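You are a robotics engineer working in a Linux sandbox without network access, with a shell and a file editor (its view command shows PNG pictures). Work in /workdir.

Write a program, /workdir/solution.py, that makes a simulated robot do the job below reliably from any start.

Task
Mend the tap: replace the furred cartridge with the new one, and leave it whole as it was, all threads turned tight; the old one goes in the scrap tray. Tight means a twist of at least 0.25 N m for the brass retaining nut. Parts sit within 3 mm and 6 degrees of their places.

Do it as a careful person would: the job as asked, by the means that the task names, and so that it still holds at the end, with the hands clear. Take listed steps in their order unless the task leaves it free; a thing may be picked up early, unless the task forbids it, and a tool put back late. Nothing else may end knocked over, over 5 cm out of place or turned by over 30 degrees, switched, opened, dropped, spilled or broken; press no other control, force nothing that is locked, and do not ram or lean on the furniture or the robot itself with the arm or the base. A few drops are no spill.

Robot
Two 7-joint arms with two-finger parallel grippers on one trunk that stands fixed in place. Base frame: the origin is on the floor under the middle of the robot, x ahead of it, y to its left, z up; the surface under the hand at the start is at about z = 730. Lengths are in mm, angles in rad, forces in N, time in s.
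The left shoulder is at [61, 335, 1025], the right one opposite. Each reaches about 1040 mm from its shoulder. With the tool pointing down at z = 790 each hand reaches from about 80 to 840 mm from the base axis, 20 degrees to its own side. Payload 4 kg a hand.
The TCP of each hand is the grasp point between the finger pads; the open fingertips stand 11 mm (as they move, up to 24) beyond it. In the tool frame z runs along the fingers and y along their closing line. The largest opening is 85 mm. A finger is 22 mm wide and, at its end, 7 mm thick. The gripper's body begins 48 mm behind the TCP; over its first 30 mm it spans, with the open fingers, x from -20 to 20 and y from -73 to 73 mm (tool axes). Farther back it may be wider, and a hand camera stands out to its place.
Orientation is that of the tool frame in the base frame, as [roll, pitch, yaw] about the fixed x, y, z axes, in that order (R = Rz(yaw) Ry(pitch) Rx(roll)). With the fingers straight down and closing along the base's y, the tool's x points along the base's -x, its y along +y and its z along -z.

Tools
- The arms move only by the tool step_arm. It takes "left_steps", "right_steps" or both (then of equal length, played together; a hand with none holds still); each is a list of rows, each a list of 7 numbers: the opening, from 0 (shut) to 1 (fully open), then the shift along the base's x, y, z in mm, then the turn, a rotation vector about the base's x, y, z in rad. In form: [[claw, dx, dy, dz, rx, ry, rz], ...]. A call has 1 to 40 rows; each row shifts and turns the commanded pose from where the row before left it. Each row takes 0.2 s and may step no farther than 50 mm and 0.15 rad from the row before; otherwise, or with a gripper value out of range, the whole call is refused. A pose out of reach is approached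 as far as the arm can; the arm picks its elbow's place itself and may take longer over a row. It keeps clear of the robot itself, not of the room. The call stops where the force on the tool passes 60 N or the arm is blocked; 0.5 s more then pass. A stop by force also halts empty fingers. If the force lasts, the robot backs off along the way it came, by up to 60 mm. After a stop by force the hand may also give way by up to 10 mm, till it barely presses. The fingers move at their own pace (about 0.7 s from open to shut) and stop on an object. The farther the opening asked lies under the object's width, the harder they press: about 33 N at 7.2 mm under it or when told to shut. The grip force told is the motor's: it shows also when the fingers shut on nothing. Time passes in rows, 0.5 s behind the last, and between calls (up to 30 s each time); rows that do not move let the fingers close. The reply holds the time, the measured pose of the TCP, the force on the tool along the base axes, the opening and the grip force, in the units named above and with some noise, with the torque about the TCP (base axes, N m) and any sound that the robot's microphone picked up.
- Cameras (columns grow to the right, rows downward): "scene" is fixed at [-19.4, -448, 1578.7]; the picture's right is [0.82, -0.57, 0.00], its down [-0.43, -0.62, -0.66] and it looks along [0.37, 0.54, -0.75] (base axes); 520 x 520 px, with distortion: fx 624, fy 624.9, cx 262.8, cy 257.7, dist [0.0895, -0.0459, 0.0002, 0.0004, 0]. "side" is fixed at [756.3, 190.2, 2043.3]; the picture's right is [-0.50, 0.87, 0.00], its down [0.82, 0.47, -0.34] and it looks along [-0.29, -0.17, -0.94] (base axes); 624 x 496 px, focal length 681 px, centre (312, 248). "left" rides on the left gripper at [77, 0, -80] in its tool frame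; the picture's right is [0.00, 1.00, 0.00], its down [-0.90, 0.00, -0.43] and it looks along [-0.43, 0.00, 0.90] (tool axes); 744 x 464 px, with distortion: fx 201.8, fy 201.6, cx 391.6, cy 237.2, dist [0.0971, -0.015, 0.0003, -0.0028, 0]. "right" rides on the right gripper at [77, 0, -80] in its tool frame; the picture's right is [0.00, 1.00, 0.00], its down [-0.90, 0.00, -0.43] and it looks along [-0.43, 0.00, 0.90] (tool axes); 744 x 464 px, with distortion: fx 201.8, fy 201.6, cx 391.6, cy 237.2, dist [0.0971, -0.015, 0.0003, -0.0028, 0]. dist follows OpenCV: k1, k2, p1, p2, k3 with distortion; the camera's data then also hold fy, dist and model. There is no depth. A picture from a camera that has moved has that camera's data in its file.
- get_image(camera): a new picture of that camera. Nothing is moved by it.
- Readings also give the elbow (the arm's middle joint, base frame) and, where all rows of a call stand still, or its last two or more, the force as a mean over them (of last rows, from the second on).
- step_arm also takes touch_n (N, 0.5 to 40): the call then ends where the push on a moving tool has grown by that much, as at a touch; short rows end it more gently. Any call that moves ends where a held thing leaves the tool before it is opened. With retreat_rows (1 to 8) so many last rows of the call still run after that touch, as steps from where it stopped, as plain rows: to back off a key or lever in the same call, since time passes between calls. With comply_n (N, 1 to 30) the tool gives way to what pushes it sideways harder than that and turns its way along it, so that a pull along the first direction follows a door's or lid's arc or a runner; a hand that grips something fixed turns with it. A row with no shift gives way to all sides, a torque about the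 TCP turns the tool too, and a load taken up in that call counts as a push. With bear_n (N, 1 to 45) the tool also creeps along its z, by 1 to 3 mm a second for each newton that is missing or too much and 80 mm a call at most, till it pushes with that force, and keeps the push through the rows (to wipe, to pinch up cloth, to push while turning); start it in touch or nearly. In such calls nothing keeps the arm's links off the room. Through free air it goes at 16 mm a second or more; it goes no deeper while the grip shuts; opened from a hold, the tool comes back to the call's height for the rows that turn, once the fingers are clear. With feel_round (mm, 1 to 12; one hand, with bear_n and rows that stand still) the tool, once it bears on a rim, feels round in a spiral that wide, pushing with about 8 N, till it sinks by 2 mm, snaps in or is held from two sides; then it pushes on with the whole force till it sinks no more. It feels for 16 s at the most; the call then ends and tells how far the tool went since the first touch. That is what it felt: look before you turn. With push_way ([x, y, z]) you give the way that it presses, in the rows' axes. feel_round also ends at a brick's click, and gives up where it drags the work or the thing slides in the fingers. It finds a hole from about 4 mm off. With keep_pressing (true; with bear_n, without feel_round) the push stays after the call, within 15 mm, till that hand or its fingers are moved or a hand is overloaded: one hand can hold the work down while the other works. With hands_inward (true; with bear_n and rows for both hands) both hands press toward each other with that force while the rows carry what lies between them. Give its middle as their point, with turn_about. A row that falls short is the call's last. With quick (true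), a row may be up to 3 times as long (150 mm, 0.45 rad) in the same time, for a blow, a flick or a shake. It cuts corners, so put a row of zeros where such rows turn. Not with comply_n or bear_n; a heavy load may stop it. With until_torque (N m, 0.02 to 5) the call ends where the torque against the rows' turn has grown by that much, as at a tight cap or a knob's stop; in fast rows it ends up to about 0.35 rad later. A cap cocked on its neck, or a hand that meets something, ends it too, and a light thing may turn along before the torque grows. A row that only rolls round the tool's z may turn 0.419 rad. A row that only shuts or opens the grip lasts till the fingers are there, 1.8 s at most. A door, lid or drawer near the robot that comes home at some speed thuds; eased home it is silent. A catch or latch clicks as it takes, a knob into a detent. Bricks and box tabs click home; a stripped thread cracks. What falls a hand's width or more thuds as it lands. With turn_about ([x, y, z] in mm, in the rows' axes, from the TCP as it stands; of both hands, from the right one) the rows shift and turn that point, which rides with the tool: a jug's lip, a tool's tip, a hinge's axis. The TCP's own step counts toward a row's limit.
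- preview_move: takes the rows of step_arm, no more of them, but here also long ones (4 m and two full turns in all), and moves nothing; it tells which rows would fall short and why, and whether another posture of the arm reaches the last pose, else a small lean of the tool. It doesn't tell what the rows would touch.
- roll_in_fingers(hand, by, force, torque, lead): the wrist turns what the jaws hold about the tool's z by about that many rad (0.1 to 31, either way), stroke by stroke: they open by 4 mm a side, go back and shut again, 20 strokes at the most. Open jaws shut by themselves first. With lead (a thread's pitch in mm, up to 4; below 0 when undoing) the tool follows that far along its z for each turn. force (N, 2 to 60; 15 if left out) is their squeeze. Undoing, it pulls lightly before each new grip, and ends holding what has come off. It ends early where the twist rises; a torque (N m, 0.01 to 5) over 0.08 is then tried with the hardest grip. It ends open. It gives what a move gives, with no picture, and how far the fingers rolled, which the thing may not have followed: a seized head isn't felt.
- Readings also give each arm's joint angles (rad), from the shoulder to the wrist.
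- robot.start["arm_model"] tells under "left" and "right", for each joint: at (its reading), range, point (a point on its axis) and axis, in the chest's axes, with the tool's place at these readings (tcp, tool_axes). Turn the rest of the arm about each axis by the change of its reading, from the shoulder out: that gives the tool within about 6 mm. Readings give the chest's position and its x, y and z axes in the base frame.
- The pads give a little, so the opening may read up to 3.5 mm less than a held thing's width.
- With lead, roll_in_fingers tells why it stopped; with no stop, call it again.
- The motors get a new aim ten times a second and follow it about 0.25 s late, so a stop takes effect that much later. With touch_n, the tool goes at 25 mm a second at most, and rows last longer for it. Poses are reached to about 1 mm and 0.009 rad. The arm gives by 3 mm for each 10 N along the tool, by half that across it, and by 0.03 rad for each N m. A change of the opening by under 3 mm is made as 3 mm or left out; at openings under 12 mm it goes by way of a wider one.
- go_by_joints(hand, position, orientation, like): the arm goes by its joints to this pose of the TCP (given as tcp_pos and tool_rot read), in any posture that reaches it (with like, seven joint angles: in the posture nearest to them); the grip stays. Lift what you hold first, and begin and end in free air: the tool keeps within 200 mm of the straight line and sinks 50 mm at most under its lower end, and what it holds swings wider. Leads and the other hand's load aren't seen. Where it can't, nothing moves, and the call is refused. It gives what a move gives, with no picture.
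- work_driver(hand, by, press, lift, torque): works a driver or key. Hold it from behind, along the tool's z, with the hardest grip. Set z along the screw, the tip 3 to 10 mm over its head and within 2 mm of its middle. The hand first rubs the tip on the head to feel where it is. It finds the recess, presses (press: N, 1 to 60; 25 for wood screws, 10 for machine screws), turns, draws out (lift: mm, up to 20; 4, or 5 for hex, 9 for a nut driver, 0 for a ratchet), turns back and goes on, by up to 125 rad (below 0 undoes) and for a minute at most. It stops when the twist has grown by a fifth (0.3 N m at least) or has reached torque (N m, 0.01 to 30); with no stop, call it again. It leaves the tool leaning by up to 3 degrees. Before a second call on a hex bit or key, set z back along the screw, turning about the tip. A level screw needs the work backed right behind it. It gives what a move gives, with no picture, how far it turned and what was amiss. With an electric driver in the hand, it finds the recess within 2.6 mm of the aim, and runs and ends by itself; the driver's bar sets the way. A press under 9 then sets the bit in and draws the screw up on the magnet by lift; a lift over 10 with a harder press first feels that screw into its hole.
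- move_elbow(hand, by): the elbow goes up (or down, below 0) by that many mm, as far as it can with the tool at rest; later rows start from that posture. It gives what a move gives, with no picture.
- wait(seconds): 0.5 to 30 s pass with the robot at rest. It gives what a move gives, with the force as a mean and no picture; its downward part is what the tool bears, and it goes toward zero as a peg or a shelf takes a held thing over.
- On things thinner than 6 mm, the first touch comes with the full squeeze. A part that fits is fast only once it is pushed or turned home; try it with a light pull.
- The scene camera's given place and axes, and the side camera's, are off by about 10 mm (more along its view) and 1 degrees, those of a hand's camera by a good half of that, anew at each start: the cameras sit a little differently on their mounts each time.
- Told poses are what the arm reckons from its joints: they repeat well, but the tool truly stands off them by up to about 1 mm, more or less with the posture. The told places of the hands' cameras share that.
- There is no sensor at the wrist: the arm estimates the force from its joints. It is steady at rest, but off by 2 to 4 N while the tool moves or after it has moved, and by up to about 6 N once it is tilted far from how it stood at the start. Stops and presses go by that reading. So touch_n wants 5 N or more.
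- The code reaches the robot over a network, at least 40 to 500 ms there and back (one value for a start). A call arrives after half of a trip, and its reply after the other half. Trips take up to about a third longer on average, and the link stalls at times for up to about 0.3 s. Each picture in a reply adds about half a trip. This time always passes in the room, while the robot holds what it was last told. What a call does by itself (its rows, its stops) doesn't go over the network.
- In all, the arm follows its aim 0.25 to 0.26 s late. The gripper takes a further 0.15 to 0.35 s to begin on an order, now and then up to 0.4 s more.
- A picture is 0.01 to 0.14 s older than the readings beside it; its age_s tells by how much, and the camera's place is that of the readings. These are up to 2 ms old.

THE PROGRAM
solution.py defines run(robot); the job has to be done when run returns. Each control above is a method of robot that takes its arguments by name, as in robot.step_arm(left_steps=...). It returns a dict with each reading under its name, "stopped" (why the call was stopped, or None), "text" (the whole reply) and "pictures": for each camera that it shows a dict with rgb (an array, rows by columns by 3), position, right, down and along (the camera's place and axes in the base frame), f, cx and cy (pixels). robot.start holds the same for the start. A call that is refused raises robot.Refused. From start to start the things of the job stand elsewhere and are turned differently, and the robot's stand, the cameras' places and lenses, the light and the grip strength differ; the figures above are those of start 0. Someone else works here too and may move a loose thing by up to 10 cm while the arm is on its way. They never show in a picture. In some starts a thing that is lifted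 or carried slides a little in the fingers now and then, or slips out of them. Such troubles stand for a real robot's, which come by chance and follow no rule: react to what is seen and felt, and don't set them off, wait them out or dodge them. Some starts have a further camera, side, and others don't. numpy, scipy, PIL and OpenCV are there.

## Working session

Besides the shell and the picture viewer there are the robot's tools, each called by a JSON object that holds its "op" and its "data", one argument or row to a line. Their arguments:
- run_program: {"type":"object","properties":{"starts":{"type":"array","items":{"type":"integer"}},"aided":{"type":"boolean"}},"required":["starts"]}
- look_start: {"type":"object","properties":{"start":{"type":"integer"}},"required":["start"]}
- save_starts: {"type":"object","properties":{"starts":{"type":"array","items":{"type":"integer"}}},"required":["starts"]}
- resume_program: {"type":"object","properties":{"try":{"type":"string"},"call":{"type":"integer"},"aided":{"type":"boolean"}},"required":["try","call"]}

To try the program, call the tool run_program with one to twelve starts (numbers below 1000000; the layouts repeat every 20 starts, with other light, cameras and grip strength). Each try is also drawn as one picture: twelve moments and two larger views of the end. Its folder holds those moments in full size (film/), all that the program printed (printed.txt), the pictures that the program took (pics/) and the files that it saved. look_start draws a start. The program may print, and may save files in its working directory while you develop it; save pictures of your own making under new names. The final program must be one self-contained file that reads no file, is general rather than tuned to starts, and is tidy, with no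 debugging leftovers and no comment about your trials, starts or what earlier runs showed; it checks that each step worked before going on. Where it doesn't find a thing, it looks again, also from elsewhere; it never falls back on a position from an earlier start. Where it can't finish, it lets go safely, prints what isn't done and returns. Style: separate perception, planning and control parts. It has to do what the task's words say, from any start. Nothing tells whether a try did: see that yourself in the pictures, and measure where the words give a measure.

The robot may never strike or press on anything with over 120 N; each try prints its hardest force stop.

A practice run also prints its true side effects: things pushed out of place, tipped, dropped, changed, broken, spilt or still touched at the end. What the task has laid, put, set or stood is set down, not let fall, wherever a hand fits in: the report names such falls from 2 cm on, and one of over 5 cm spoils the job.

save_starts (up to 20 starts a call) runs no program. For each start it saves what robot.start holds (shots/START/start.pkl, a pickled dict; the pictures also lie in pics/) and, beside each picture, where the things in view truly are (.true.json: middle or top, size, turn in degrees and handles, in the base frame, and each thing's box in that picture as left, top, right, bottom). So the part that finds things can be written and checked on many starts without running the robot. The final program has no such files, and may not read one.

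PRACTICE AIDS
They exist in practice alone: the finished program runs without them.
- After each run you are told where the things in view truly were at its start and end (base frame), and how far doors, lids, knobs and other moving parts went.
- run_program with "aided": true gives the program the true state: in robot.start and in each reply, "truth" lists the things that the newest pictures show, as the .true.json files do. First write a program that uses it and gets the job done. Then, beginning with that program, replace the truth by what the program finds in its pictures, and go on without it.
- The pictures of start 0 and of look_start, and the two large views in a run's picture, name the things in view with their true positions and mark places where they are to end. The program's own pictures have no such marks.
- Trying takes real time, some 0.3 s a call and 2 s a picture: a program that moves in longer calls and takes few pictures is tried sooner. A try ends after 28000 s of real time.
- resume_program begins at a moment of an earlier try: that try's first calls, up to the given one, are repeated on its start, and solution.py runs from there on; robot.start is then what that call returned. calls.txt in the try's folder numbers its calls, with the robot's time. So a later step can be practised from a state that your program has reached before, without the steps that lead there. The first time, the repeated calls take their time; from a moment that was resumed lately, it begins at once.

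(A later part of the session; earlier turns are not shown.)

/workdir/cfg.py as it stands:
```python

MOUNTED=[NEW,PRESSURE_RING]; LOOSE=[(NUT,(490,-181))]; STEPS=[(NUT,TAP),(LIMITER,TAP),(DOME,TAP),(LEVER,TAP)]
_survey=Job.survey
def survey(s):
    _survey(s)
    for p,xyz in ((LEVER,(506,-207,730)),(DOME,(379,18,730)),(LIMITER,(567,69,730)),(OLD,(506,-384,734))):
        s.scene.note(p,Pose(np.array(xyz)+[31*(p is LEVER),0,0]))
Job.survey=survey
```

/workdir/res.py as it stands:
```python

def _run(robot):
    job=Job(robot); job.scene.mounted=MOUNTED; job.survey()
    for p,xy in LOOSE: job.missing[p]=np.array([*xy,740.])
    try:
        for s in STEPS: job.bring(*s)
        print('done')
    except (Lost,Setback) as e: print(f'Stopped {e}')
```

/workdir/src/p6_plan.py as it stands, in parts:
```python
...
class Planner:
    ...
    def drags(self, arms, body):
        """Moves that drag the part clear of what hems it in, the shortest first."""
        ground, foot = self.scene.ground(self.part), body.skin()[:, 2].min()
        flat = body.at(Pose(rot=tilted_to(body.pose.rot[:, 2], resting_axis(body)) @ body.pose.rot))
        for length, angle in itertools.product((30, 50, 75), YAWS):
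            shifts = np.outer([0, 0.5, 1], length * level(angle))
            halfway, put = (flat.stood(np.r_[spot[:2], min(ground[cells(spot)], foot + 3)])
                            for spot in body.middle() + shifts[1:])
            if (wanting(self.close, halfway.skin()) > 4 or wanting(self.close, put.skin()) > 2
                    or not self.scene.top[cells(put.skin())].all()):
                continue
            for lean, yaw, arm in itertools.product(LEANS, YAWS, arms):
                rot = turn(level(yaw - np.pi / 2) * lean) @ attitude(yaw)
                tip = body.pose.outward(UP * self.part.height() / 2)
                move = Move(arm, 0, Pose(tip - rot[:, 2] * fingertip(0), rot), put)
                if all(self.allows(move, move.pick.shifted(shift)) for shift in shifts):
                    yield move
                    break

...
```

{"op": "resume_program", "data": {
  "try": "025_start122",
  "call": 433,
  "aided": true
}}

```text
start 122: the program ran to its end; ended at 1325 s after 132 calls; force stops 0; side effects: none; picture: runs/029_start122/film.png
truly, at the start (base frame, mm): new cartridge middle [367.0, 184.0, 769.0], turned 95.0 degrees; chrome dome cover middle [531.0, -70.0, 845.0], turned -90.0 degrees; chrome tap lever middle [500.0, -70.0, 881.0], turned -90.0 degrees; scrap tray top [505.0, -385.0, 734.0], turned -85.0 degrees; spares board middle [499.0, 164.0, 734.0], turned -71.0 degrees; mixer tap body middle [515.0, -70.0, 783.0], turned -90.0 degrees; scrap tray middle [505.0, -385.0, 744.0], turned -85.0 degrees
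truly, at the end (base frame, mm): new cartridge middle [531.0, -70.0, 841.0], turned 95.0 degrees; black pressure ring middle [531.0, -69.0, 843.0], turned 83.0 degrees; red limiter ring middle [567.0, 69.0, 734.0], turned -88.0 degrees; brass retaining nut middle [490.0, -181.0, 751.0], turned -56.0 degrees; chrome dome cover middle [379.0, 18.0, 752.0], turned -88.0 degrees; chrome tap lever middle [506.0, -207.0, 739.0], turned -90.0 degrees; furred cartridge middle [506.0, -384.0, 773.0], turned -90.0 degrees; scrap tray top [505.0, -385.0, 734.0], turned -85.0 degrees; scrap tray middle [505.0, -385.0, 744.0], turned -85.0 degrees; spares board middle [499.0, 164.0, 734.0], turned -71.0 degrees; mixer tap body middle [515.0, -70.0, 783.0], turned -89.0 degrees
Stopped the retaining nut could not be brought to its place
```

```bash
cd /workdir && grep -h '^\*\|!!\|drag\|hand_over' runs/029_start122/out.txt | cut -c1-150 | sed -n 5,9p; sed -i 's/if (wanting(self.close, halfway.skin()) > 4 or/if (wanting(ground, halfway.skin()) > 2 or/' src/p6_plan.py && ./mk.sh spy.py res.py cfg.py
```

```text
* search retaining nut ['m0.37(e0.37 w0.32 c0.70 s0.91) [ 491. -183.  745.]'] err [ 1.  -1.6 -8.8] tilt 0/156 5s
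* search retaining nut ['m0.32(e0.32 w0.32 c0.67 s0.96) [ 489. -182.  745.]'] err [-1.2 -0.9 -8.8] tilt 0/156 7s
* examine retaining nut True m0.58(e0.58 w0.52 c0.59 s0.95) err [-0.9  0.1 -2. ] tilt 155/156
!! Trying again: there is no way to move the retaining nut
* search retaining nut ['m0.38(e0.38 w0.32 c0.71 s0.90) [ 491. -183.  745.]'] err [ 1.  -1.5 -8.8] tilt 0/156 4s
```

{"op": "resume_program", "data": {
  "try": "025_start122",
  "call": 433,
  "aided": true
}}

```text
start 122: the program ran to its end; ended at 1420 s after 280 calls; force stops 0; side effects: none; picture: runs/030_start122/film.png
truly, at the start (base frame, mm): new cartridge middle [367.0, 184.0, 769.0], turned 95.0 degrees; chrome dome cover middle [531.0, -70.0, 845.0], turned -90.0 degrees; chrome tap lever middle [500.0, -70.0, 881.0], turned -90.0 degrees; scrap tray top [505.0, -385.0, 734.0], turned -85.0 degrees; spares board middle [499.0, 164.0, 734.0], turned -71.0 degrees; mixer tap body middle [515.0, -70.0, 783.0], turned -90.0 degrees; scrap tray middle [505.0, -385.0, 744.0], turned -85.0 degrees
truly, at the end (base frame, mm): new cartridge middle [531.0, -70.0, 841.0], turned 95.0 degrees; black pressure ring middle [531.0, -69.0, 843.0], turned 83.0 degrees; red limiter ring middle [530.0, -70.0, 855.0], turned -88.0 degrees; brass retaining nut middle [530.0, -70.0, 838.0], turned -46.0 degrees; chrome dome cover middle [530.0, -70.0, 846.0], turned -90.0 degrees; chrome tap lever middle [499.0, -70.0, 881.0], turned -90.0 degrees; furred cartridge middle [506.0, -384.0, 773.0], turned -90.0 degrees; scrap tray top [505.0, -385.0, 734.0], turned -85.0 degrees; mixer tap body middle [515.0, -70.0, 783.0], turned -89.0 degrees; mixer tap leaflet middle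 [817.0, -116.0, 863.0], turned -78.0 degrees; spares board middle [499.0, 164.0, 734.0], turned -71.0 degrees; scrap tray middle [505.0, -385.0, 744.0], turned -85.0 degrees
done
```

```bash
cd /workdir && grep -h '^\* plan\|^\* exam\|!!\|drag\|hand_over\|seated' runs/030_start122/out.txt | cut -c1-150 | uniq | head -40; grep -h 'press ' runs/030_start122/out.txt | cut -c1-130 | head -14
```

```text
* examine retaining nut True m0.58(e0.58 w0.51 c0.59 s0.95) err [-0.7 -0.  -1.8] tilt 155/156
* plan retaining nut right [ 489. -181.  774.] [ 0.  0. -0.] -> [ 415. -182.  754.] 180 False drag  0.4s
* plan retaining nut right [ 489. -181.  774.] [ 0.  0. -0.] -> [ 415. -183.  754.] 180 False drag  0.3s
  #23 t982 advance/drag r [489.2, -182.2, 823.9] F [-0.3, 0.2, 0.0] Tz 0.17 op 0.0   
  #24 t986 advance/drag r [489.4, -181.5, 765.7] F [-0.3, 1.1, 2.9] Tz 0.11 op 0.0   
  #25 t990 advance/drag r [414.0, -181.9, 764.5] F [-0.3, -0.5, -0.8] Tz 0.11 op 0.0   
  #26 t992 advance/drag r [413.9, -181.4, 818.9] F [-0.7, 0.7, 0.9] Tz 0.06 op 0.0   
* examine retaining nut True m0.62(e0.62 w0.62 c0.68 s1.00) err [-67.   -1.1  -8.8] tilt 180/156
* plan retaining nut right [ 423. -182.  754.] [ 0. -0. -0.] -> [ 450.    0. 1030.] 90 False  handover 0.2s
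* plan retaining nut right [ 423. -182.  754.] [ 0. -0. -0.] -> [ 450.    0. 1030.] 90 False  handover 0.1s
  #43 t1036 advance/hand_over r [450.2, -0.0, 1030.1] F [0.3, 4.1, -3.4] Tz -0.24 op 48.7   
  #44 pic13 advance/hand_over/look/picture
  #45 t1038 advance/hand_over r [450.9, 0.6, 1029.8] F [0.0, 3.8, -3.5] Tz -0.24 op 48.7   
  #46 t1042 advance/hand_over l [450.8, 115.6, 1029.5] F [0.4, -0.4, -1.5] Tz -0.05 op 70.0   
  #47 t1046 advance/hand_over l [450.3, 26.0, 1029.1] F [0.1, 0.8, -2.3] Tz -0.05 op 70.0   
  #48 t1048 advance/hand_over l [450.7, 26.5, 1029.6] F [0.1, 0.6, -1.4] Tz 0.06 op 49.3   
  #49 t1050 advance/hand_over r [450.7, 0.6, 1030.1] F [-0.1, 4.3, -3.0] Tz -0.28 op 69.2   
  #50 t1052 advance/hand_over r [450.4, -90.0, 1030.5] F [-1.5, 4.5, -2.0] Tz -0.37 op 69.2   
  #51 t1058 advance/hand_over/send_home/travel r [481.1, -334.9, 1080.6] F [0.0, 1.4, 0.0] Tz 0.12 op 69.2   
  #52 t1059 advance/hand_over/send_home r [479.7, -334.9, 1079.5] F [0.1, 1.1, 0.2] Tz 0.2 op 69.2   
  #53 t1063 advance/hand_over l [450.9, 26.5, 1029.6] F [-0.4, 0.4, 0.9] Tz 0.13 op 49.3   
  #54 pic14 advance/hand_over/look/picture
* plan retaining nut left [650. 156. 755.] [ 0.  0. -0.] -> [530. -70. 826.] 0 True   0.1s
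* plan retaining nut left [649. 156. 755.] [ 0.  0. -0.] -> [530. -70. 826.] 0 True   0.1s
* seated retaining nut True m0.46(e0.46 w0.45 c0.67 s0.85) [ 0.  0. -1.] [826.0, 851.0]
* plan limiter ring left [567.  69. 755.] [ 0.  0. -0.] -> [530. -70. 851.] 0 True   0.1s
* seated limiter ring True m0.46(e0.46 w0.45 c0.59 s0.77) [0.  0.  0.2] [851.0, 860.0]
* plan dome cover left [379.  18. 761.] [ 0.  0. -0.] -> [530. -70. 822.] 0 True   0.2s
* plan dome cover left [378.  18. 761.] [ 0.  0. -0.] -> [530. -70. 822.] 0 True   0.1s
* seated dome cover True m0.59(e0.59 w0.59 c0.87 s0.90) [0.  0.  0.2] [822.0, 867.0]
* plan lever right [ 537. -207.  755.] [-0.  0. -0.] -> [530. -70. 868.] 0 True   0.1s
* plan lever right [ 534. -207.  755.] [-0.  0. -0.] -> [530. -70. 868.] 0 True   0.1s
* seated lever True m0.60(e0.60 w0.56 c0.93 s0.70) [ 0.  -0.1 -1. ] [868.0, 894.0]
!! done
  #204 t1314 advance/mount/press l [530.8, -69.8, 909.2] F [-1.2, -0.7, 1.1] Tz 0.13 op 28.0   
  #205 t1315 advance/mount/press l [530.4, -69.4, 900.4] F [-0.7, -0.2, 0.0] Tz 0.12 op 28.0   
  #206 t1317 advance/mount/press l [530.7, -69.7, 891.3] F [-1.6, -0.5, 0.8] Tz 0.11 op 28.0 : the force on the tool changed by as
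  #207 t1318 advance/mount/press l [530.7, -69.8, 891.1] F [-2.1, -0.3, 4.0] Tz 0.13 op 28.3   
  #208 t1319 advance/mount/press l [530.7, -69.9, 891.0] F [-2.0, -0.1, 7.8] Tz 0.09 op 28.3   
  #209 t1320 advance/mount/press l [530.8, -70.0, 890.8] F [-3.1, 0.6, 11.8] Tz 0.1 op 28.3   
  #210 t1321 advance/mount/press l [531.0, -69.8, 890.6] F [-3.7, 1.5, 15.5] Tz 0.09 op 28.3   
  #211 t1322 advance/mount/press l [531.4, -69.9, 890.3] F [-4.2, 2.5, 18.5] Tz 0.07 op 28.8   
  #212 t1323 advance/mount/press l [530.4, -69.9, 889.5] F [-6.6, 4.2, 23.0] Tz 0.14 op 28.8  snap 
  #213 t1324 advance/mount/press l [529.9, -69.1, 908.6] F [0.0, 0.9, 0.9] Tz 0.18 op 28.0   
  #263 t1400 advance/mount/press r [530.1, -70.6, 945.9] F [-1.3, 0.3, -0.4] Tz 0.03 op 10.4   
  #264 t1401 advance/mount/press r [530.3, -70.4, 927.1] F [-0.5, 1.9, 1.3] Tz 0.19 op 10.4   
  #265 t1403 advance/mount/press r [530.1, -70.4, 919.0] F [-2.0, 1.3, 2.1] Tz 0.15 op 10.4 ): the force on the tool changed by as
  #266 t1404 advance/mount/press r [530.1, -70.2, 918.9] F [-2.8, 0.8, 6.1] Tz 0.15 op 10.4   
```

```bash
cd /workdir && ls && wc -l src/* && cat mk.sh && cat hook.py
```

```text
__pycache__
aided1.py
aided2.py
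aided3.py
cfg.py
chk.py
cols.pkl
dev.py
exp1.py
exp2.py
exp3_body.py
fx.py
hook.py
lg.py
lib0.py
mk.sh
mont.py
mounts.pkl
mounts2.pkl
mv.sh
o1.txt
o2.txt
o3.txt
pics
res.py
runs
shapes0.py
shots
solution.py
spy.py
src
src_021
src_023
src_025
src_old
st.py
start0
t1.py
t10.py
t11.py
t12.py
t13.py
t14.py
t15.py
t16.py
t17.py
t18.py
t19.py
t2.py
t20.py
t21.py
t22.py
t23.py
t24.py
t25.py
t26.py
t27.py
t28.py
t29.py
t3.py
t30.py
t31.py
t32.py
t33.py
t34.py
t4.py
t5.py
t6.py
t7.py
t8.py
t9.py
view
   81 src/p0_head.py
   88 src/p1_camera.py
  192 src/p2_shapes.py
   90 src/p3_fit.py
   63 src/p4_parts.py
  234 src/p5_scene.py
  233 src/p6_plan.py
  122 src/p7_arm.py
  440 src/p8_job.py
 1543 total
#!/bin/bash
cd /workdir
{ for f in src/p*.py; do cat $f; echo; echo; done; for f in "$@"; do cat $f; done; } | python -c "import sys;print(sys.stdin.read().rstrip())" > solution.py
python -c "import solution"

RNG=[None]; DROPS=[0]
def HOOK(s,n,kw,tag):
    if RNG[0] is None: RNG[0]=np.random.default_rng(int(s.start['pictures']['scene']['rgb'].sum()))
    rng=RNG[0]
    if n!='step_arm' or DROPS[0]>=7: return
    lift=tag.endswith('advance/take') and kw.get('touch_n')==14
    carry=tag.endswith(('set_down/travel','insert/travel'))
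    if not(lift and rng.random()<.1 or carry and rng.random()<.36): return
    key=[k for k in kw if k.endswith('_steps')][0]; rows=kw[key]; h=key[:-6]
    k=int(rng.integers(1,len(rows)+1)); DROPS[0]+=1
    r=s.r.step_arm(**{**kw,key:rows[:k]}); op=r[h+'_opening']
    s.r.step_arm(**{key:[[min(1,(op+8)/85),0,0,0,0,0,0]]})
    r=dict(s.r.step_arm(**{key:[[0,0,0,0,0,0,0]]})); s.n+=2
    r['stopped']='x'*28+'DROPPED by hook'; P('!! DROP',tag,k,len(rows),r[h+'_tcp_pos'],op)
    return r
```

```bash
cd /workdir && cat src/p0_head.py src/p1_camera.py src/p2_shapes.py
```

```text
import contextlib
import copy
import functools
import itertools
from dataclasses import dataclass, replace

import cv2
import numpy as np
from scipy.spatial.transform import Rotation

UP = np.array([0.0, 0.0, 1.0])
OPEN = 85.0
FLIP = np.diag([1.0, -1.0, -1.0])
NO_POINTS = np.zeros((0, 3))


def first(count, items):
    return itertools.islice(items, count)


def turn(vector):
    """Rotation matrix (or matrices) of a rotation vector (or vectors)."""
    return Rotation.from_rotvec(np.asarray(vector, float)).as_matrix()


def turn_between(old, new):
    return Rotation.from_matrix(new @ old.T).as_rotvec()


def wrap(angle):
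    return (angle + np.pi) % (2 * np.pi) - np.pi


def heading(vector):
    return np.arctan2(vector[1], vector[0])


def level(angle):
    """The level unit vector with that heading."""
    return np.array([np.cos(angle), np.sin(angle), 0.0])


class Pose:
    """A frame: its origin and, as columns, its axes."""

    def __init__(self, pos=(0, 0, 0), rot=np.eye(3)):
        self.pos, self.rot = np.array(pos, float), rot

    def __matmul__(self, inner):
        return Pose(self.outward(inner.pos), self.rot @ inner.rot)

    def inverse(self):
        return Pose(-self.pos @ self.rot, self.rot.T)

    def outward(self, points):
        return points @ self.rot.T + self.pos

    def inward(self, points):
        return (points - self.pos) @ self.rot

    def shifted(self, shift):
        return Pose(self.pos + shift, self.rot)

    def raised(self, height):
        return self.shifted(UP * height)

    def backed(self, way):
        """Drawn back along its own z."""
        return self.shifted(-way * self.rot[:, 2])


def attitude(yaw, swing=np.zeros(3)):
    """Tool axes: fingers down, camera toward `yaw`, and all that swung about a level axis."""
    return turn(swing) @ turn(UP * yaw) @ FLIP


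def yaw_and_swing(rot):
    """The inverse of `attitude`."""
    swing = np.cross(-UP, rot[:, 2])
    swing *= np.arccos(np.clip(-rot[2, 2], -1, 1)) / max(np.linalg.norm(swing), 1e-9)
    return heading(turn(-swing) @ rot[:, 0]), swing
# Brightness, red against green and blue against green (logarithms, the table's wood being 0): mean, spread.
COLOURS = {
    "wood": ((0.0, 0.0, 0.0), (0.6, 0.07, 0.07)),
    "board": ((0.25, -0.03, -0.11), (0.25, 0.04, 0.05)),
    "grey": ((0.3, -0.22, 0.22), (0.7, 0.08, 0.08)),
    "black": ((-1.3, -0.18, 0.18), (0.45, 0.14, 0.14)),
    "red": ((-1.0, 0.65, 0.12), (0.7, 0.25, 0.15)),
    "blue": ((-0.5, -0.5, 0.58), (0.7, 0.16, 0.18)),
    "brass": ((-0.2, 0.05, -0.6), (0.9, 0.2, 0.25)),
    "olive": ((-0.5, -0.11, -0.08), (0.5, 0.06, 0.08)),
}


class View:
    """One picture with its lens, the camera's pose, the table's colour in it and what hides part of it."""

    def __init__(self, picture, camera, wood=None, cover=()):
        self.camera, self.eye, self.wood, self.cover = camera, camera.pos, wood, list(cover)
        self.rgb, self.layers = picture["rgb"].astype(np.float32), {}
        self.focal = np.float32([picture["f"], picture.get("fy", picture["f"])])
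        self.centre = np.float32([picture["cx"], picture["cy"]])
        self.dist = np.float32(picture.get("dist", np.zeros(5)))

    def project(self, points):
        """Pixels (column, row) of points; what is out of sight lands far outside."""
        x, y, depth = np.moveaxis(self.camera.inward(points).astype(np.float32), -1, 0)
        x, y = x / np.maximum(depth, 1), y / np.maximum(depth, 1)
        r2 = x * x + y * y
        k1, k2, p1, p2, k3 = self.dist
        gain = 1 + r2 * (k1 + r2 * (k2 + r2 * k3)) + 2 * (p1 * y + p2 * x)
        pixels = np.stack([(x * gain + p2 * r2) * self.focal[0] + self.centre[0],
                           (y * gain + p1 * r2) * self.focal[1] + self.centre[1]], -1)
        pixels[(r2 > 4.5) | (depth < 1)] = -1e4
        return pixels

    def shows(self, points, cover):
        """Which points lie in the picture and behind none of those bodies."""
        pixels = self.project(points)
        seen = np.all((pixels > 0) & (pixels < np.array(self.rgb.shape[1::-1]) - 1), -1)
        rays = self.eye - points
        ends = self.eye - 25 * rays / np.linalg.norm(rays, axis=-1, keepdims=True)
        for body in cover + self.cover:
            seen[seen] = ~body.hides(points[seen], ends[seen])
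        return seen

    def layer(self, kind, blur=0.0):
        """A picture of how well each pixel has a colour, is "speckled", or lies on "edges" (by doubled angle)."""
        if (kind, blur) in self.layers:
            return self.layers[kind, blur]
        if blur:
            layer = smooth(self.layer(kind), blur)
        elif kind in COLOURS:
            tones = np.log((smooth(self.rgb, 0.6) + 6) / (self.wood + 6))
            mean, spread = COLOURS[kind]
            off = (tones @ np.array([[0, 1, 0], [1, -1, -1], [0, 0, 1]]) - mean) / spread
            layer = 1 / (1 + (np.sum(off ** 2, 2) / 4) ** 2)
        else:
            tones = smooth(np.log(self.rgb + 30), 0.6)
            across, down = (cv2.Sobel(tones, -1, *way, scale=1 / 8) for way in ((1, 0), (0, 1)))
            edges = np.dstack([(across ** 2 - down ** 2).sum(2), 2 * (across * down).sum(2)])
            energy = smooth((across ** 2 + down ** 2).sum(2), 2.5)
            if kind == "edges":
                layer = edges / (2 * energy + 0.002)[..., None]
            else:
                corners = energy - np.linalg.norm(smooth(edges, 2.5), axis=2)
                layer = self.layer("grey") * corners / (corners + 0.005)
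        self.layers[kind, blur] = layer.astype(np.float32)
        return self.layers[kind, blur]

    def without(self, bodies):
        """The same view, but blind to the edges that these bodies account for."""
        view, edges = copy.copy(self), self.layer("edges").copy()
        for body in bodies:
            points = body.marks(self.eye)[0]
            points = points[self.shows(points, bodies)]
            radii = 1.5 + 1.5 * self.focal[0] / np.linalg.norm(points - self.eye, axis=1)
            for (column, row), radius in zip(self.project(points), radii):
                cv2.circle(edges, (round(column), round(row)), round(radius), (0, 0), -1)
        view.layers = {("edges", 0.0): edges}
        return view

    def sample(self, image, points):
        """The values of an image where a two-dimensional array of points is seen; 0 outside."""
        return cv2.remap(image, self.project(points), None, cv2.INTER_LINEAR)


def smooth(image, blur):
    return cv2.GaussianBlur(image, (0, 0), blur)
class Lathe:
    """A solid of revolution about z. Each corner (r, z, colour) gives the colour of the face after it."""

    FINE, MARGIN = 4, 40

    def __init__(self, *corners):
        self.corners = corners
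        outline = np.array([corner[:2] for corner in corners], float) + [0, self.MARGIN]
        columns, rows = ((outline.max(0) + self.MARGIN) * self.FINE).astype(int)
        inside = cv2.fillPoly(np.zeros((rows, columns), np.uint8), [np.round(outline * self.FINE).astype(np.int32)], 1)
        self.depths = (cv2.distanceTransform(1 - inside, cv2.DIST_L2, 5)
                       - cv2.distanceTransform(inside, cv2.DIST_L2, 5)) / self.FINE
        radii, heights = np.array([corner[:2] for corner in corners]).T
        self.box = Block(*[(-radii.max(), radii.max())] * 2, (heights.min(), heights.max()))

    def distance(self, points):
        """From the surface, below 0 inside; no more than about MARGIN is told."""
        rows = np.clip((points[..., 2] + self.MARGIN) * self.FINE + 0.5, 0, self.depths.shape[0] - 1)
        columns = np.minimum(np.hypot(points[..., 0], points[..., 1]) * self.FINE + 0.5, self.depths.shape[1] - 1)
        return self.depths[rows.astype(int), columns.astype(int)]

    def hides(self, starts, ends):
        """Which of these lines of sight pass through it."""
        enter, leave = self.box.crossing(starts, ends)
        hidden = enter < leave
        shares = np.linspace(enter[hidden], leave[hidden], 40)[..., None]
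        hidden[hidden] = self.distance(starts[hidden] + shares * (ends - starts)[hidden]).min(0) < -0.3
        return hidden

    def skin(self):
        """Points all over the surface."""
        rings = []
        for (r, z, _), (r2, z2, _) in zip(self.corners, self.corners[1:] + self.corners[:1]):
            for share in np.arange(0, 1, 12 / np.hypot(r2 - r, z2 - z)):
                rings.append(circle(r + share * (r2 - r), z + share * (z2 - z), 8))
        return np.concatenate(rings)

    def marks(self, eye):
        edges, ways, dots, colours = [], [], [NO_POINTS], []
        bearing, away = heading(eye), np.hypot(eye[0], eye[1])
        for (r, z, colour), (r2, z2, _) in zip(self.corners, self.corners[1:] + self.corners[:1]):
            if r > 0:
                edges += [circle(r, z, 2.5)]
                ways += [np.cross(UP, edges[-1]) / r]
            if r == r2 and z2 > z and away > r:
                heights = np.arange(z + 1.5, z2 - 1, 2.5)[:, None]
                for angle in bearing + np.arccos(r / away) * np.array([-1, 1]):
                    edges += [r * level(angle) + heights * UP]
                    ways += [np.tile(UP, (len(heights), 1))]
            if colour:
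                count = int((r + r2) * np.hypot(r2 - r, z2 - z) / 8) + 1
                angles, share = np.arange(count) * 2.4, np.linspace(0.25, 0.75, count)
                radii = r + share * (r2 - r)
                dots += [np.c_[radii * np.cos(angles), radii * np.sin(angles), z + share * (z2 - z)]]
                colours += [colour] * count
        return np.concatenate(edges), np.concatenate(ways), np.concatenate(dots), colours


class Block:
    """A box that spans the given ranges of x, y and z; `colour` is that of its top and bottom."""

    def __init__(self, xs, ys, zs, colour=None):
        self.low, self.high = np.sort(np.array([xs, ys, zs], float)).T
        self.colour = colour

    def distance(self, points):
        beyond = np.maximum(self.low - points, points - self.high)
        return np.linalg.norm(np.maximum(beyond, 0), axis=-1) + np.minimum(beyond.max(-1), 0)

    def crossing(self, starts, ends):
        """The shares of their length at which these lines enter and leave the box."""
        ways = ends - starts + 1e-9
        near, far = (self.low + 0.3 - starts) / ways, (self.high - 0.3 - starts) / ways
        return np.minimum(near, far).max(-1, initial=0), np.maximum(near, far).min(-1, initial=1)

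    def hides(self, starts, ends):
        return np.less(*self.crossing(starts, ends))

    def skin(self):
        spans = [np.linspace(a, b, int((b - a) / 10) + 2) for a, b in zip(self.low, self.high)]
        points = np.stack(np.meshgrid(*spans), -1).reshape(-1, 3)
        return points[self.distance(points) > -0.1]

    def marks(self, eye):
        edges, ways = [], []
        for axis, corner in itertools.product(range(3), itertools.product(*zip(self.low, self.high))):
            if corner[axis] == self.low[axis]:
                along = np.arange(1.5, self.high[axis] - self.low[axis] - 1, 2.0)[:, None]
                edges += [corner + along * np.eye(3)[axis]]
                ways += [np.tile(np.eye(3)[axis], (len(along), 1))]
        spans = [np.linspace(a, b, int((b - a) ** 0.5) + 2)[1:-1] for a, b in zip(self.low[:2], self.high[:2])]
        dots = np.concatenate([level_grid(*spans, z).reshape(-1, 3) for z in (self.low[2], self.high[2])])
        dots = dots if self.colour else NO_POINTS
        return np.concatenate(edges), np.concatenate(ways), dots, [self.colour] * len(dots)


class Wires:
    """Straight edges without a solid."""

    def __init__(self, lines):
        self.lines = lines

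    def hides(self, starts, ends):
        return np.zeros(len(starts), bool)

    def skin(self):
        return self.lines.reshape(-1, 3)

    def marks(self, eye):
        edges = [np.linspace(a, b, int(np.linalg.norm(b - a) / 1.5) + 2)[1:-1] for a, b in self.lines]
        ways = [np.tile((b - a) / np.linalg.norm(b - a), (len(line), 1)) for (a, b), line in zip(self.lines, edges)]
        return np.concatenate(edges), np.concatenate(ways), NO_POINTS, []


def circle(radius, height, spacing):
    angles = np.linspace(0, 2 * np.pi, int(2 * np.pi * radius / spacing) + 1, endpoint=False)
    return np.c_[radius * np.cos(angles), radius * np.sin(angles), np.full_like(angles, height)]


def level_grid(xs, ys, height):
    x, y = np.meshgrid(xs, ys, indexing="ij")
    return np.stack([x, y, np.full_like(x, height)], -1)


class Body:
    """Solids, or other bodies, together at a pose."""

    def __init__(self, *solids):
        self.solids, self.pose = solids, Pose()
        self.points = np.concatenate([solid.skin() for solid in solids])

    def at(self, pose):
        moved = copy.copy(self)
        moved.pose = pose
        return moved

    def moved(self, frame):
        return self.at(frame @ self.pose)

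    def stood(self, spot):
        """Shifted to rest on a level surface at that spot."""
        return self.at(self.pose.shifted(spot - [*self.middle()[:2], self.skin()[:, 2].min()]))

    def distance(self, points):
        inner = self.pose.inward(points)
        return np.min([solid.distance(inner) for solid in self.solids], 0)

    def hides(self, starts, ends):
        starts, ends = self.pose.inward(starts), self.pose.inward(ends)
        return np.any([solid.hides(starts, ends) for solid in self.solids], 0)

    def skin(self):
        return self.pose.outward(self.points)

    def middle(self):
        return self.pose.outward(self.points.mean(0))

    def tilt(self):
        return np.arccos(np.clip(self.pose.rot[2, 2], -1, 1))

    def marks(self, eye):
        """Points on edges with their directions, and points on faces with their colours."""
        shares = [solid.marks(self.pose.inward(eye)) for solid in self.solids]
        edges, ways, dots, colours = (np.concatenate(kind) for kind in zip(*shares))
        return self.pose.outward(edges), ways @ self.pose.rot.T, self.pose.outward(dots), colours


def fingertip(opening):
    """How far the fingertips stand beyond the TCP."""
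    return np.sqrt(56.8 ** 2 - (opening / 2 - 5.44) ** 2) - 32.04


@functools.lru_cache
def hand_body(opening):
    """The gripper, its camera and the wrist, in the tool frame."""
    half, tip = opening / 2, fingertip(opening)
    solids = [Block((-20, 20), (-45 - opening / 3, 45 + opening / 3), (-100, -48)),
              Block((-42, 42), (-45, 45), (-330, -75)), Block((-58, -20), (-20, 20), (-100, -58)),
              Block((35, 100), (-16, 16), (-125, -74)), Block((35, 88), (-46, 46), (-185, -140))]
    for side in (-1, 1):
        solids += [Block((-11, 11), (side * half, side * (half + 7)), (tip - 38, tip)),
                   Block((-16, 16), (side * half, side * (half + 24)), (-50, tip - 36))]
    return Body(*solids)


def finger_edges():
    """The edges of the wide open fingers that the hand's camera sees."""
    lines = np.array([[(11, 1.35, -37.5), (11, 1.35, -4)], [(11, 6.45, -37.5), (11, 6.45, -4)],
                      [(-11, 0, -37.5), (-11, 0, -4)], [(-7, 0, -0.3), (7, 0, -0.3)],
                      [(11, 1.4, -37.5), (11, 6.4, -37.5)], [(11, 0, -3.8), (11, 6.4, -3.8)],
                      [(-11, -0.5, -37.5), (-11, 2.6, -37.5)]]) + [0, OPEN / 2, fingertip(OPEN)]
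    return Body(Wires(np.r_[lines, lines * [1, -1, 1]]))
```

```bash
cd /workdir && cat src/p3_fit.py src/p4_parts.py src/p5_scene.py
```

```text
def shifts(reach, axes=np.eye(3)[:2]):
    """Freedoms of a fit: shifts along these axes, by default the level ones."""
    return [np.r_[axis * reach, 0, 0, 0] for axis in axes]


def turns(reach, axes=(UP,)):
    """Freedoms of a fit: turns about these axes, by default the upright one."""
    return [np.r_[0, 0, 0, axis * reach] for axis in axes]


class Sighting:
    """The points on a body's edges and faces that a view should show, in the body's own frame."""

    def __init__(self, body, view, cover):
        edges, ways, dots, colours = body.marks(view.eye)
        points = np.r_[edges, dots]
        facing = ~body.hides(points, np.broadcast_to(view.eye, points.shape))
        seen = facing.copy()
        seen[facing] = view.shows(points[facing], cover)
        on_edge, on_face = np.split(seen, [len(edges)])
        self.view, self.share = view, seen.sum() / min(facing.sum(), 500)
        self.edges, self.ways = body.pose.inward(edges[on_edge]), ways[on_edge] @ body.pose.rot
        self.faces = {colour: body.pose.inward(dots[on_face & (colours == colour)]) for colour in set(colours[on_face])}

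    def agreement(self, body, changes, step):
        """How well the picture shows the body after each small change (shift, turn about its middle).

        Gives three pairs of a sum and its weight: for the edges, for the edges that run in the direction
        least borne out, and for the faces' colours.
        """
        view, middle, sums = self.view, body.middle(), np.zeros((3, 2, len(changes)))
        blur = 0.7 * 2 ** max(0, round(np.log2(step * view.focal[0] / np.linalg.norm(view.eye - middle))))
        rots, centres = turn(changes[:, 3:]).transpose(0, 2, 1), middle + changes[:, None, :3]

        def sample(kind, points):
            return view.sample(view.layer(kind, blur), (body.pose.outward(points) - middle) @ rots + centres)

        if len(self.edges):
            run = view.project(body.pose.outward(self.edges + self.ways)) - view.project(body.pose.outward(self.edges))
            weights, angles = np.minimum(np.linalg.norm(run, axis=1), 1), 2 * np.arctan2(run[:, 1], run[:, 0])
            doubled = np.c_[np.cos(angles), np.sin(angles)]
            found = -np.sum(sample("edges", self.edges) * doubled, -1) * weights
            for row, values in enumerate((found, weights)):
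                sums[0, row] = values.sum(-1)
                sums[1, row] = values.sum(-1) - np.linalg.norm(values @ doubled, axis=-1)
        for colour, dots in self.faces.items():
            sums[2, 0] += sample(colour, dots).sum(1)
            sums[2, 1] += len(dots)
        return sums


@dataclass
class Match:
    """A body as fitted to pictures: how its edges, its worst edges and its colours agree, and how much shows."""
    body: Body
    edges: float
    worst: float
    colours: float
    share: float

    @property
    def merit(self):
        return min(self.edges, 1.3 * self.worst) * min(self.colours / 0.4, 1) * min(self.share / 0.6, 1)


def best_first(matches):
    return sorted(matches, key=lambda match: -match.merit)


def fit(body, views, cover, freedoms, finest=0.1):
    """Search from coarse to fine for the pose near the body's own that the pictures bear out best.

    Each freedom is the largest change that is tried at first, either way; `finest` is the last step in mm.
    """
    freedoms = np.array(freedoms)
    count = 3 if len(freedoms) < 4 else 2
    grid = np.array(list(itertools.product(np.arange(-count, count + 1) / count, repeat=len(freedoms))))
    sighted_at = np.inf
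    while True:
        if np.abs(body.skin() - sighted_at).max() > 2:
            sighted_at, sightings = body.skin(), [Sighting(body, view, cover) for view in views]
        changes, step = grid @ freedoms, np.linalg.norm(freedoms[:, :3], axis=1).max() / count
        sums = sum(sighting.agreement(body, changes, step) for sighting in sightings)
        edges, worst, colours = sums[:, 0] / (sums[:, 1] + [[10], [10], [3]])
        best = np.argmax(edges + 0.3 * colours - 1e-4 * np.sum(grid ** 2, 1))
        rot, middle = turn(changes[best, 3:]), body.middle()
        body = body.at(Pose(middle + changes[best, :3] - rot @ middle, rot) @ body.pose)
        if step < finest:
            return Match(body, edges[best], worst[best], colours[best], max(sighting.share for sighting in sightings))
        freedoms = freedoms / 2
@dataclass(eq=False)
class Thing:
    """What is known beforehand of a thing. Its frame stands on its foot, z along its axis."""
    name: str
    shape: Body
    colour: str
    symmetry: int = 0           # how often a full turn about z shows it the same; 0 for a round thing
    tilts: tuple = (0.0,)       # the tilts of its axis at which it may come to rest
    seat: float = 0.0           # the height of its foot in the whole tap
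    grips: tuple = ()           # where to take it, standing and lying: height above its foot, width
    proud: float = 0.0          # how far it stands above its seat until it is pressed or screwed home

    def height(self):
        return self.shape.points[:, 2].max()

    def rests(self):
        """A choice of the ways it may be turned at rest."""
        for tilt in self.tilts:
            span = 2 * np.pi / self.symmetry if self.symmetry else 2 * np.pi if 0 < tilt < np.pi else 0.1
            yield from (turn(UP * yaw) @ turn([tilt, 0, 0]) for yaw in np.arange(0, span, np.pi / 6))


def ring(name, colour, inner, outer, height, seat):
    shape = Lathe((inner, 0, colour), (outer, 0, colour), (outer, height, colour), (inner, height, colour))
    return Thing(name, Body(shape), colour, 0, (0, np.pi / 2), seat, ((height / 2, 2 * outer),))


def cartridge(name, body, neck, spindle):
    shape = Lathe((0, 0, body), (14.2, 0, body), (17.5, 3, neck), (17.5, 9.5, body), (17.5, 36.4, body),
                  (16.5, 37.2, body), (11, 37.2, neck), (11, 59.8, neck), (9.6, 61, neck), (4.8, 61, spindle),
                  (4.8, 78.2, spindle), (3.8, 79, spindle), (0, 79, None))
    return Thing(name, Body(shape), body, 0, (0, np.pi / 2), 72, ((49.5, 22), (20, 35)))


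ANY_WAY = (0, np.pi / 2, np.pi)
LEVER = Thing("lever", Body(
    Lathe((5, 0, "grey"), (18.5, 0, "grey"), (18.5, 19.5, "grey"), (16, 23.5, "grey"), (0, 23.5, None),
          (0, 14, None), (5, 14, None)),
    Block((-82, -15), (-8.9, 8.9), (17.5, 24), "grey")), "grey", 1, ANY_WAY, 138, ((11, 38),), 1.5)
LEVER_HANDLE = (-42, 17, 18)    # where to take its handle: along it, height above its foot, width
DOME = Thing("dome cover", Body(
    Lathe((26.5, 0, None), (29.1, 0, "grey"), (29.1, 34, "grey"), (24.3, 41.7, "grey"), (12.1, 44.1, None),
          (13.1, 42.1, "grey"), (22.8, 38.5, "grey"), (26.5, 31, "grey"))), "grey", 0, ANY_WAY, 92, ((20, 58),), 1.7)
NUT = Thing("retaining nut", Body(
    Lathe((22.5, 0, "brass"), (25, 0, "brass"), (25, 24.5, "brass"), (11.75, 24.5, None),
          (11.75, 21.3, "brass"), (22.5, 21.3, "brass"))), "brass", 0, ANY_WAY, 96, ((13, 50),), 4.6)
LIMITER = ring("limiter ring", "red", 11.9, 15.4, 9, 121)
PRESSURE_RING = ring("pressure ring", "black", 12.1, 17.35, 7.5, 109)
OLD = cartridge("furred cartridge", "olive", "olive", "olive")
NEW = cartridge("new cartridge", "blue", "grey", "brass")
RINGS = (LIMITER, PRESSURE_RING)
COVERS = (LEVER, DOME, LIMITER, NUT, PRESSURE_RING)     # from the top down

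SLAB = Block((-74.5, 74.5), (-74.5, 74.5), (0, 20), "speckled")
COLUMN = Lathe((0, 20, None), (31.5, 20, None), (31.5, 23, None), (28, 23, None), (28, 92, "grey"), (21.5, 92, None),
               (21.5, 105, "brass"), (18.3, 105, None), (18.3, 72, None), (0, 72, None))
SPOUT = Block((-107, -25), (-13, 13), (68, 82), "grey")
TAP = Thing("tap", Body(SLAB, COLUMN, SPOUT), "speckled", 1)
TRAY = Thing("scrap tray", Body(
    Block((-62, 62), (-51.5, 51.5), (0, 4), "grey"),
    *[Block((62 * side, 64.5 * side), (-54, 54), (0, 28)) for side in (-1, 1)],
    *[Block((-64.5, 64.5), (51.5 * side, 54 * side), (0, 28)) for side in (-1, 1)]), "grey", 2)
BOARD = Thing("spares board", Body(Block((-49.5, 49.5), (-49.5, 49.5), (0, 8), "board")), "board", 4)
CELL = 3.0
MAP = level_grid(np.arange(60, 960, CELL), np.arange(-780, 780, CELL), 0.0)

LIKELY, SURE, CERTAIN = 0.18, 0.25, 0.35    # the merit that a match needs: to be looked into, expected, unexpected


def cells(points):
    """The indices of the map's cells under these points."""
    index = np.round((points[..., :2] - MAP[0, 0, :2]) / CELL).astype(int)
    return tuple(np.moveaxis(np.clip(index, 0, np.array(MAP.shape[:2]) - 1), -1, 0))


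def disc(radius):
    return cv2.getStructuringElement(cv2.MORPH_ELLIPSE, (2 * round(radius / CELL) + 1,) * 2)


def peaks(strength, spacing, least):
    """The places of a map's highest values, the highest first, no nearer to each other than `spacing`."""
    strength = strength.copy()
    while strength.max() > least:
        row, column = np.unravel_index(strength.argmax(), strength.shape)
        yield MAP[row, column]
        cv2.circle(strength, (int(column), int(row)), int(spacing / CELL), least, -1)


class HandCamera:
    """A hand's camera. How it sits on its mount is found from the wide open fingers in its pictures."""

    NOMINAL = Pose([76.6, 0, -79.8], np.array([[0, 1, 0], [-0.9025, 0, -0.4307], [-0.4307, 0, 0.9025]]).T)

    def __init__(self, pictures, tool, table):
        """`tool` is the pose at which the first picture was taken, which has to show the table."""
        views, axes = [View(picture, self.NOMINAL) for picture in pictures], self.NOMINAL.rot.T
        rough = fit(finger_edges(), views, [], shifts(18, axes), 0.5)
        fine = fit(rough.body, views, [], shifts(1.2, axes) + turns(0.03, axes), 0.04)
        self.mount, self.trusted = fine.body.pose.inverse() @ self.NOMINAL, fine.edges > 0.55
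        view = View(pictures[0], tool @ self.mount)
        points = level_grid(np.arange(330, 600, 8.0), np.arange(-450, 450, 8.0), table)
        self.wood = np.median(view.sample(view.rgb, points)[view.shows(points, [])], 0)

    def view(self, picture, hands):
        """`hands` are the bodies of the camera's own hand and of any other that may be in the way."""
        return View(picture, hands[0].pose @ self.mount, self.wood, hands)


class Scene:
    """What is where, as far as it has been seen."""

    def __init__(self):
        self.table = 730.0
        self.bodies = {}
        self.mounted = [OLD, *reversed(COVERS)]
        self.bare = self.top = self.tall = np.zeros(MAP.shape[:2], np.uint8)

    def others(self, thing):
        left_out = [TAP, *self.mounted] if thing is TAP else [thing]
        return [body for other, body in self.bodies.items() if other not in left_out]

    def seat(self, part):
        return self.bodies[TAP].pose.raised(part.seat)

    def model(self, thing):
        return self.with_parts(TAP.shape) if thing is TAP else thing.shape

    def with_parts(self, solid):
        return Body(solid, *[part.shape.at(Pose(UP * part.seat)) for part in self.mounted])

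    def note(self, thing, pose):
        self.bodies[thing] = thing.shape.at(pose)
        if thing is TAP:
            self.bodies.update({part: part.shape.at(self.seat(part)) for part in self.mounted})

    def forget(self, part):
        self.bodies.pop(part, None)
        self.mounted = [other for other in self.mounted if other is not part]

    def map_table(self, views):
        """Where the bare table shows in any of the views, and how far its top reaches."""
        wood = np.max([smooth(view.sample(view.layer("wood"), MAP + UP * self.table), 1.5) for view in views], 0)
        bare = cv2.morphologyEx((wood > 0.5).astype(np.uint8), cv2.MORPH_OPEN, disc(9))
        outline = max(cv2.findContours(bare, cv2.RETR_EXTERNAL, cv2.CHAIN_APPROX_SIMPLE)[0], key=cv2.contourArea)
        self.top = cv2.fillConvexPoly(np.zeros_like(bare), cv2.convexHull(outline), 1)
        self.bare = cv2.morphologyEx(bare, cv2.MORPH_CLOSE, disc(9)) * self.top

    def map_background(self):
        """Whatever hides the table behind the tap counts as tall, and is left alone."""
        behind = MAP[..., 0] > self.bodies[TAP].pose.pos[0] + 110
        self.tall = cv2.morphologyEx((1 - self.bare) * behind, cv2.MORPH_OPEN, disc(30))
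        self.top = cv2.erode(self.top * (1 - self.tall), disc(15))

    def relief(self, bodies):
        """A map of the height of the table with these bodies on it."""
        heights = np.full(MAP.shape[:2], self.table, np.float32)
        for body in bodies:
            skin = body.skin()
            window = tuple(slice(*ends) for ends in cells(np.array([skin.min(0) - CELL, skin.max(0) + 2 * CELL])))
            points = MAP[window] + UP * skin[:, 2].max()
            for _ in range(25):
                points[..., 2] -= np.maximum(body.distance(points) - 1.5, 0)
            heights[window] = np.maximum(heights[window], (points[..., 2] - 1.5) * (body.distance(points) < 2))
        return heights

    def ground(self, thing):
        """A map of the surfaces that the thing may be lying on."""
        bases = [body for base, body in self.bodies.items() if base in (TRAY, BOARD) and thing.seat]
        if thing.seat and TAP in self.bodies:
            bases.append(Body(SLAB).at(self.bodies[TAP].pose))
        return self.relief(bases)

    def guesses(self, thing, views, near, reach):
        """The thing in each way of resting at each place where its colour shows."""
        shape, ground, cover = self.model(thing), self.ground(thing), self.others(thing)
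        points, size = MAP + UP * (ground[..., None] + shape.middle()[2]), np.ptp(shape.points[:, 1])
        strength = 0
        for view in views:
            found = view.sample(view.layer(thing.colour), points) * self.top
            found *= (found > 0.2) & (np.linalg.norm(MAP - near * [1, 1, 0], axis=-1) < reach + size)
            found[found > 0] *= view.shows(points[found > 0], cover)
            strength = strength + smooth(found, size / 5 / CELL)
        most = 6 if not thing.seat else 150 if thing.colour == "grey" else 25
        for seed in first(most, peaks(strength, max(20, size / 2), 0.12)):
            yield [shape.at(Pose(rot=rot)).stood(seed + UP * ground[cells(seed)]) for rot in thing.rests()]

    def weeded(self, thing, views):
        """The views without the edges of the other things on the table, which might pass for this thing's."""
        return [view.without([body for body in self.others(thing) if body in self.others(TAP)]) for view in views]

    def search(self, thing, views, near=np.zeros(3), reach=np.inf):
        """The matches that the views bear out best, the best first."""
        cover, leeway = self.others(thing), max(12, np.ptp(thing.shape.points[:, 1]) / 4)
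        views, rough = self.weeded(thing, views), []
        for guesses in self.guesses(thing, views, near, reach):
            rough += best_first([fit(guess, views, cover, shifts(leeway), leeway / 4) for guess in guesses])[:4]
        rough = best_first(rough)[:20 if thing.seat else 8]
        fine = [self.refine(thing, match.body, views, leeway / 2, 0.3) for match in rough]
        if thing.seat and np.linalg.norm((self.seat(thing).pos - near)[:2]) < reach:
            fine += [self.threaded(thing, views, height) for height in np.arange(0, 155 - thing.seat, 12)]
        return best_first(match for match in fine if self.top[cells(match.body.middle())])

    def threaded(self, part, views, height):
        """Fit a part that is on the tap's axis, about that high above its seat."""
        body = part.shape.at(self.seat(part).raised(height))
        return fit(body, views, self.others(part), shifts(5, [UP]) + turns(0.2) * part.symmetry)

    def refine(self, thing, body, views, leeway, angle):
        """Fit a resting thing's place and heading."""
        headed = thing.symmetry or np.sin(body.tilt()) > 0.1
        return fit(body, views, self.others(thing), shifts(leeway) + turns(angle) * bool(headed))

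    def follow(self, thing, view):
        """Fit a thing anew near where it was, or farther off if it was moved. Tells whether the view shows it."""
        body = self.model(thing).at(self.bodies[thing].pose)
        match = self.refine(thing, body, [view], 7, 0.12)
        if match.merit < SURE:
            match = best_first([match] + self.search(thing, [view], body.middle(), 120))[0]
            if match.merit < CERTAIN:
                return False
        if thing is TAP:
            match = fit(self.with_parts(COLUMN).at(match.body.pose), [view], [], shifts(2.5), 0.05)
        self.note(thing, match.body.pose)
        return True

    def spot(self, thing, views):
        """Note the thing where the views show it best. Tells whether they show it."""
        matches = [match for match in self.search(thing, views) if match.merit > LIKELY]
        if matches:
            self.note(thing, matches[0].body.pose)
        return bool(matches)

    def suspects(self, thing, view):
        """A few bodies at different places that deserve a closer look."""
        bodies = []
        for match in self.search(thing, [view]):
            if match.merit > LIKELY and all(np.linalg.norm(match.body.middle() - body.middle()) > 30 for body in bodies):
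                bodies.append(match.body)
        return bodies[:3]

    def examine(self, thing, views, near):
        """Note the thing if close views show it near that place, however it may lean. Tells whether they do."""
        resting, views = self.search(thing, views, near, 15), self.weeded(thing, views)
        starts = {round(match.body.tilt()): match.body for match in reversed(resting) if thing.seat}
        freedoms = shifts(7, np.eye(3)) + turns(0.45, np.eye(3)[:2])
        askew = [self.refine(thing, fit(body, views, self.others(thing), freedoms).body, views, 2, 0.1)
                 for body in starts.values()]
        best = max(resting + askew, key=lambda match: match.merit - 0.08 * (match not in resting), default=None)
        if best and best.merit > CERTAIN:
            self.note(thing, self.settled(thing, best.body.pose) if thing.seat else best.body.pose)
        return best and best.merit > CERTAIN

    def settled(self, part, pose):
        """The pose as it has to be: a ring has no underside, and a part about at its seat sits on the tap's axis."""
        seat = self.seat(part)
        if part in RINGS and pose.rot[2, 2] < 0:
            pose = pose @ Pose(UP * part.height(), FLIP)
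        if np.linalg.norm(pose.pos - seat.pos) > 8 or pose.rot[2, 2] < 0.97:
            return pose
        height = np.clip(pose.pos[2] - seat.pos[2], 0, part.proud)
        return Pose(seat.pos + UP * height, turn(UP * heading(pose.rot[:, 0])))

    def is_seated(self, part, view):
        """Whether the view shows the part at the height and heading of its seat."""
        match = self.threaded(part, [view], 0)
        off = self.seat(part).inverse() @ match.body.pose
        return match.merit > SURE and abs(off.pos[2]) < 2.8 and abs(heading(off.rot[:, 0])) < 0.07

    def is_scrapped(self, part):
        inside = self.bodies[TRAY].pose.inward(self.bodies[part].middle())
        return np.all(np.abs(inside) < [55, 45, 50])

    def is_fast(self, part):
        """Whether the part sits where it may be snapped or screwed on."""
        return part.proud > 0 and np.linalg.norm(self.bodies[part].pose.pos - self.seat(part).pos) < 7

    def is_on_tap(self, body):
        return np.linalg.norm((body.pose.pos - self.bodies[TAP].pose.pos)[:2]) < 20

    def way_out(self, body):
        """How far a part has to rise to be clear of the tap, or of what else it rests on."""
        tap = self.model(TAP).at(self.bodies[TAP].pose)
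        return 15 + self.is_on_tap(body) * max(0, tap.skin()[:, 2].max() - body.skin()[:, 2].min())

    def held(self, part, body, view, hand):
        """Fit a carried part: it stays as it was gripped, unless it is plainly seen to have sunk or swung."""
        across, closing, _ = hand.rot.T
        spin = turns(0.1, [body.pose.rot[:, 2]]) * part.symmetry
        kept = fit(body, [view], [], shifts(0.8, [UP]), 0.05)
        sunk = best_first(fit(body.moved(Pose(-UP * depth)), [view], [], shifts(3, [UP]), 0.05)
                          for depth in range(4, 30, 6))[0]
        swung = []
        for start in (kept.body, sunk.body):
            swing = 0.3 * np.r_[np.cross(closing, start.middle() - hand.outward(UP * 12)), closing]
            swung.append(fit(start, [view], [], shifts(3, [UP]) + shifts(1, [across]) + [swing] + spin, 0.05))
        best = sunk if sunk.merit > kept.merit + 0.04 else kept
        return max(best, *swung, key=lambda match: match.merit - 0.08 * (match is not best))
```

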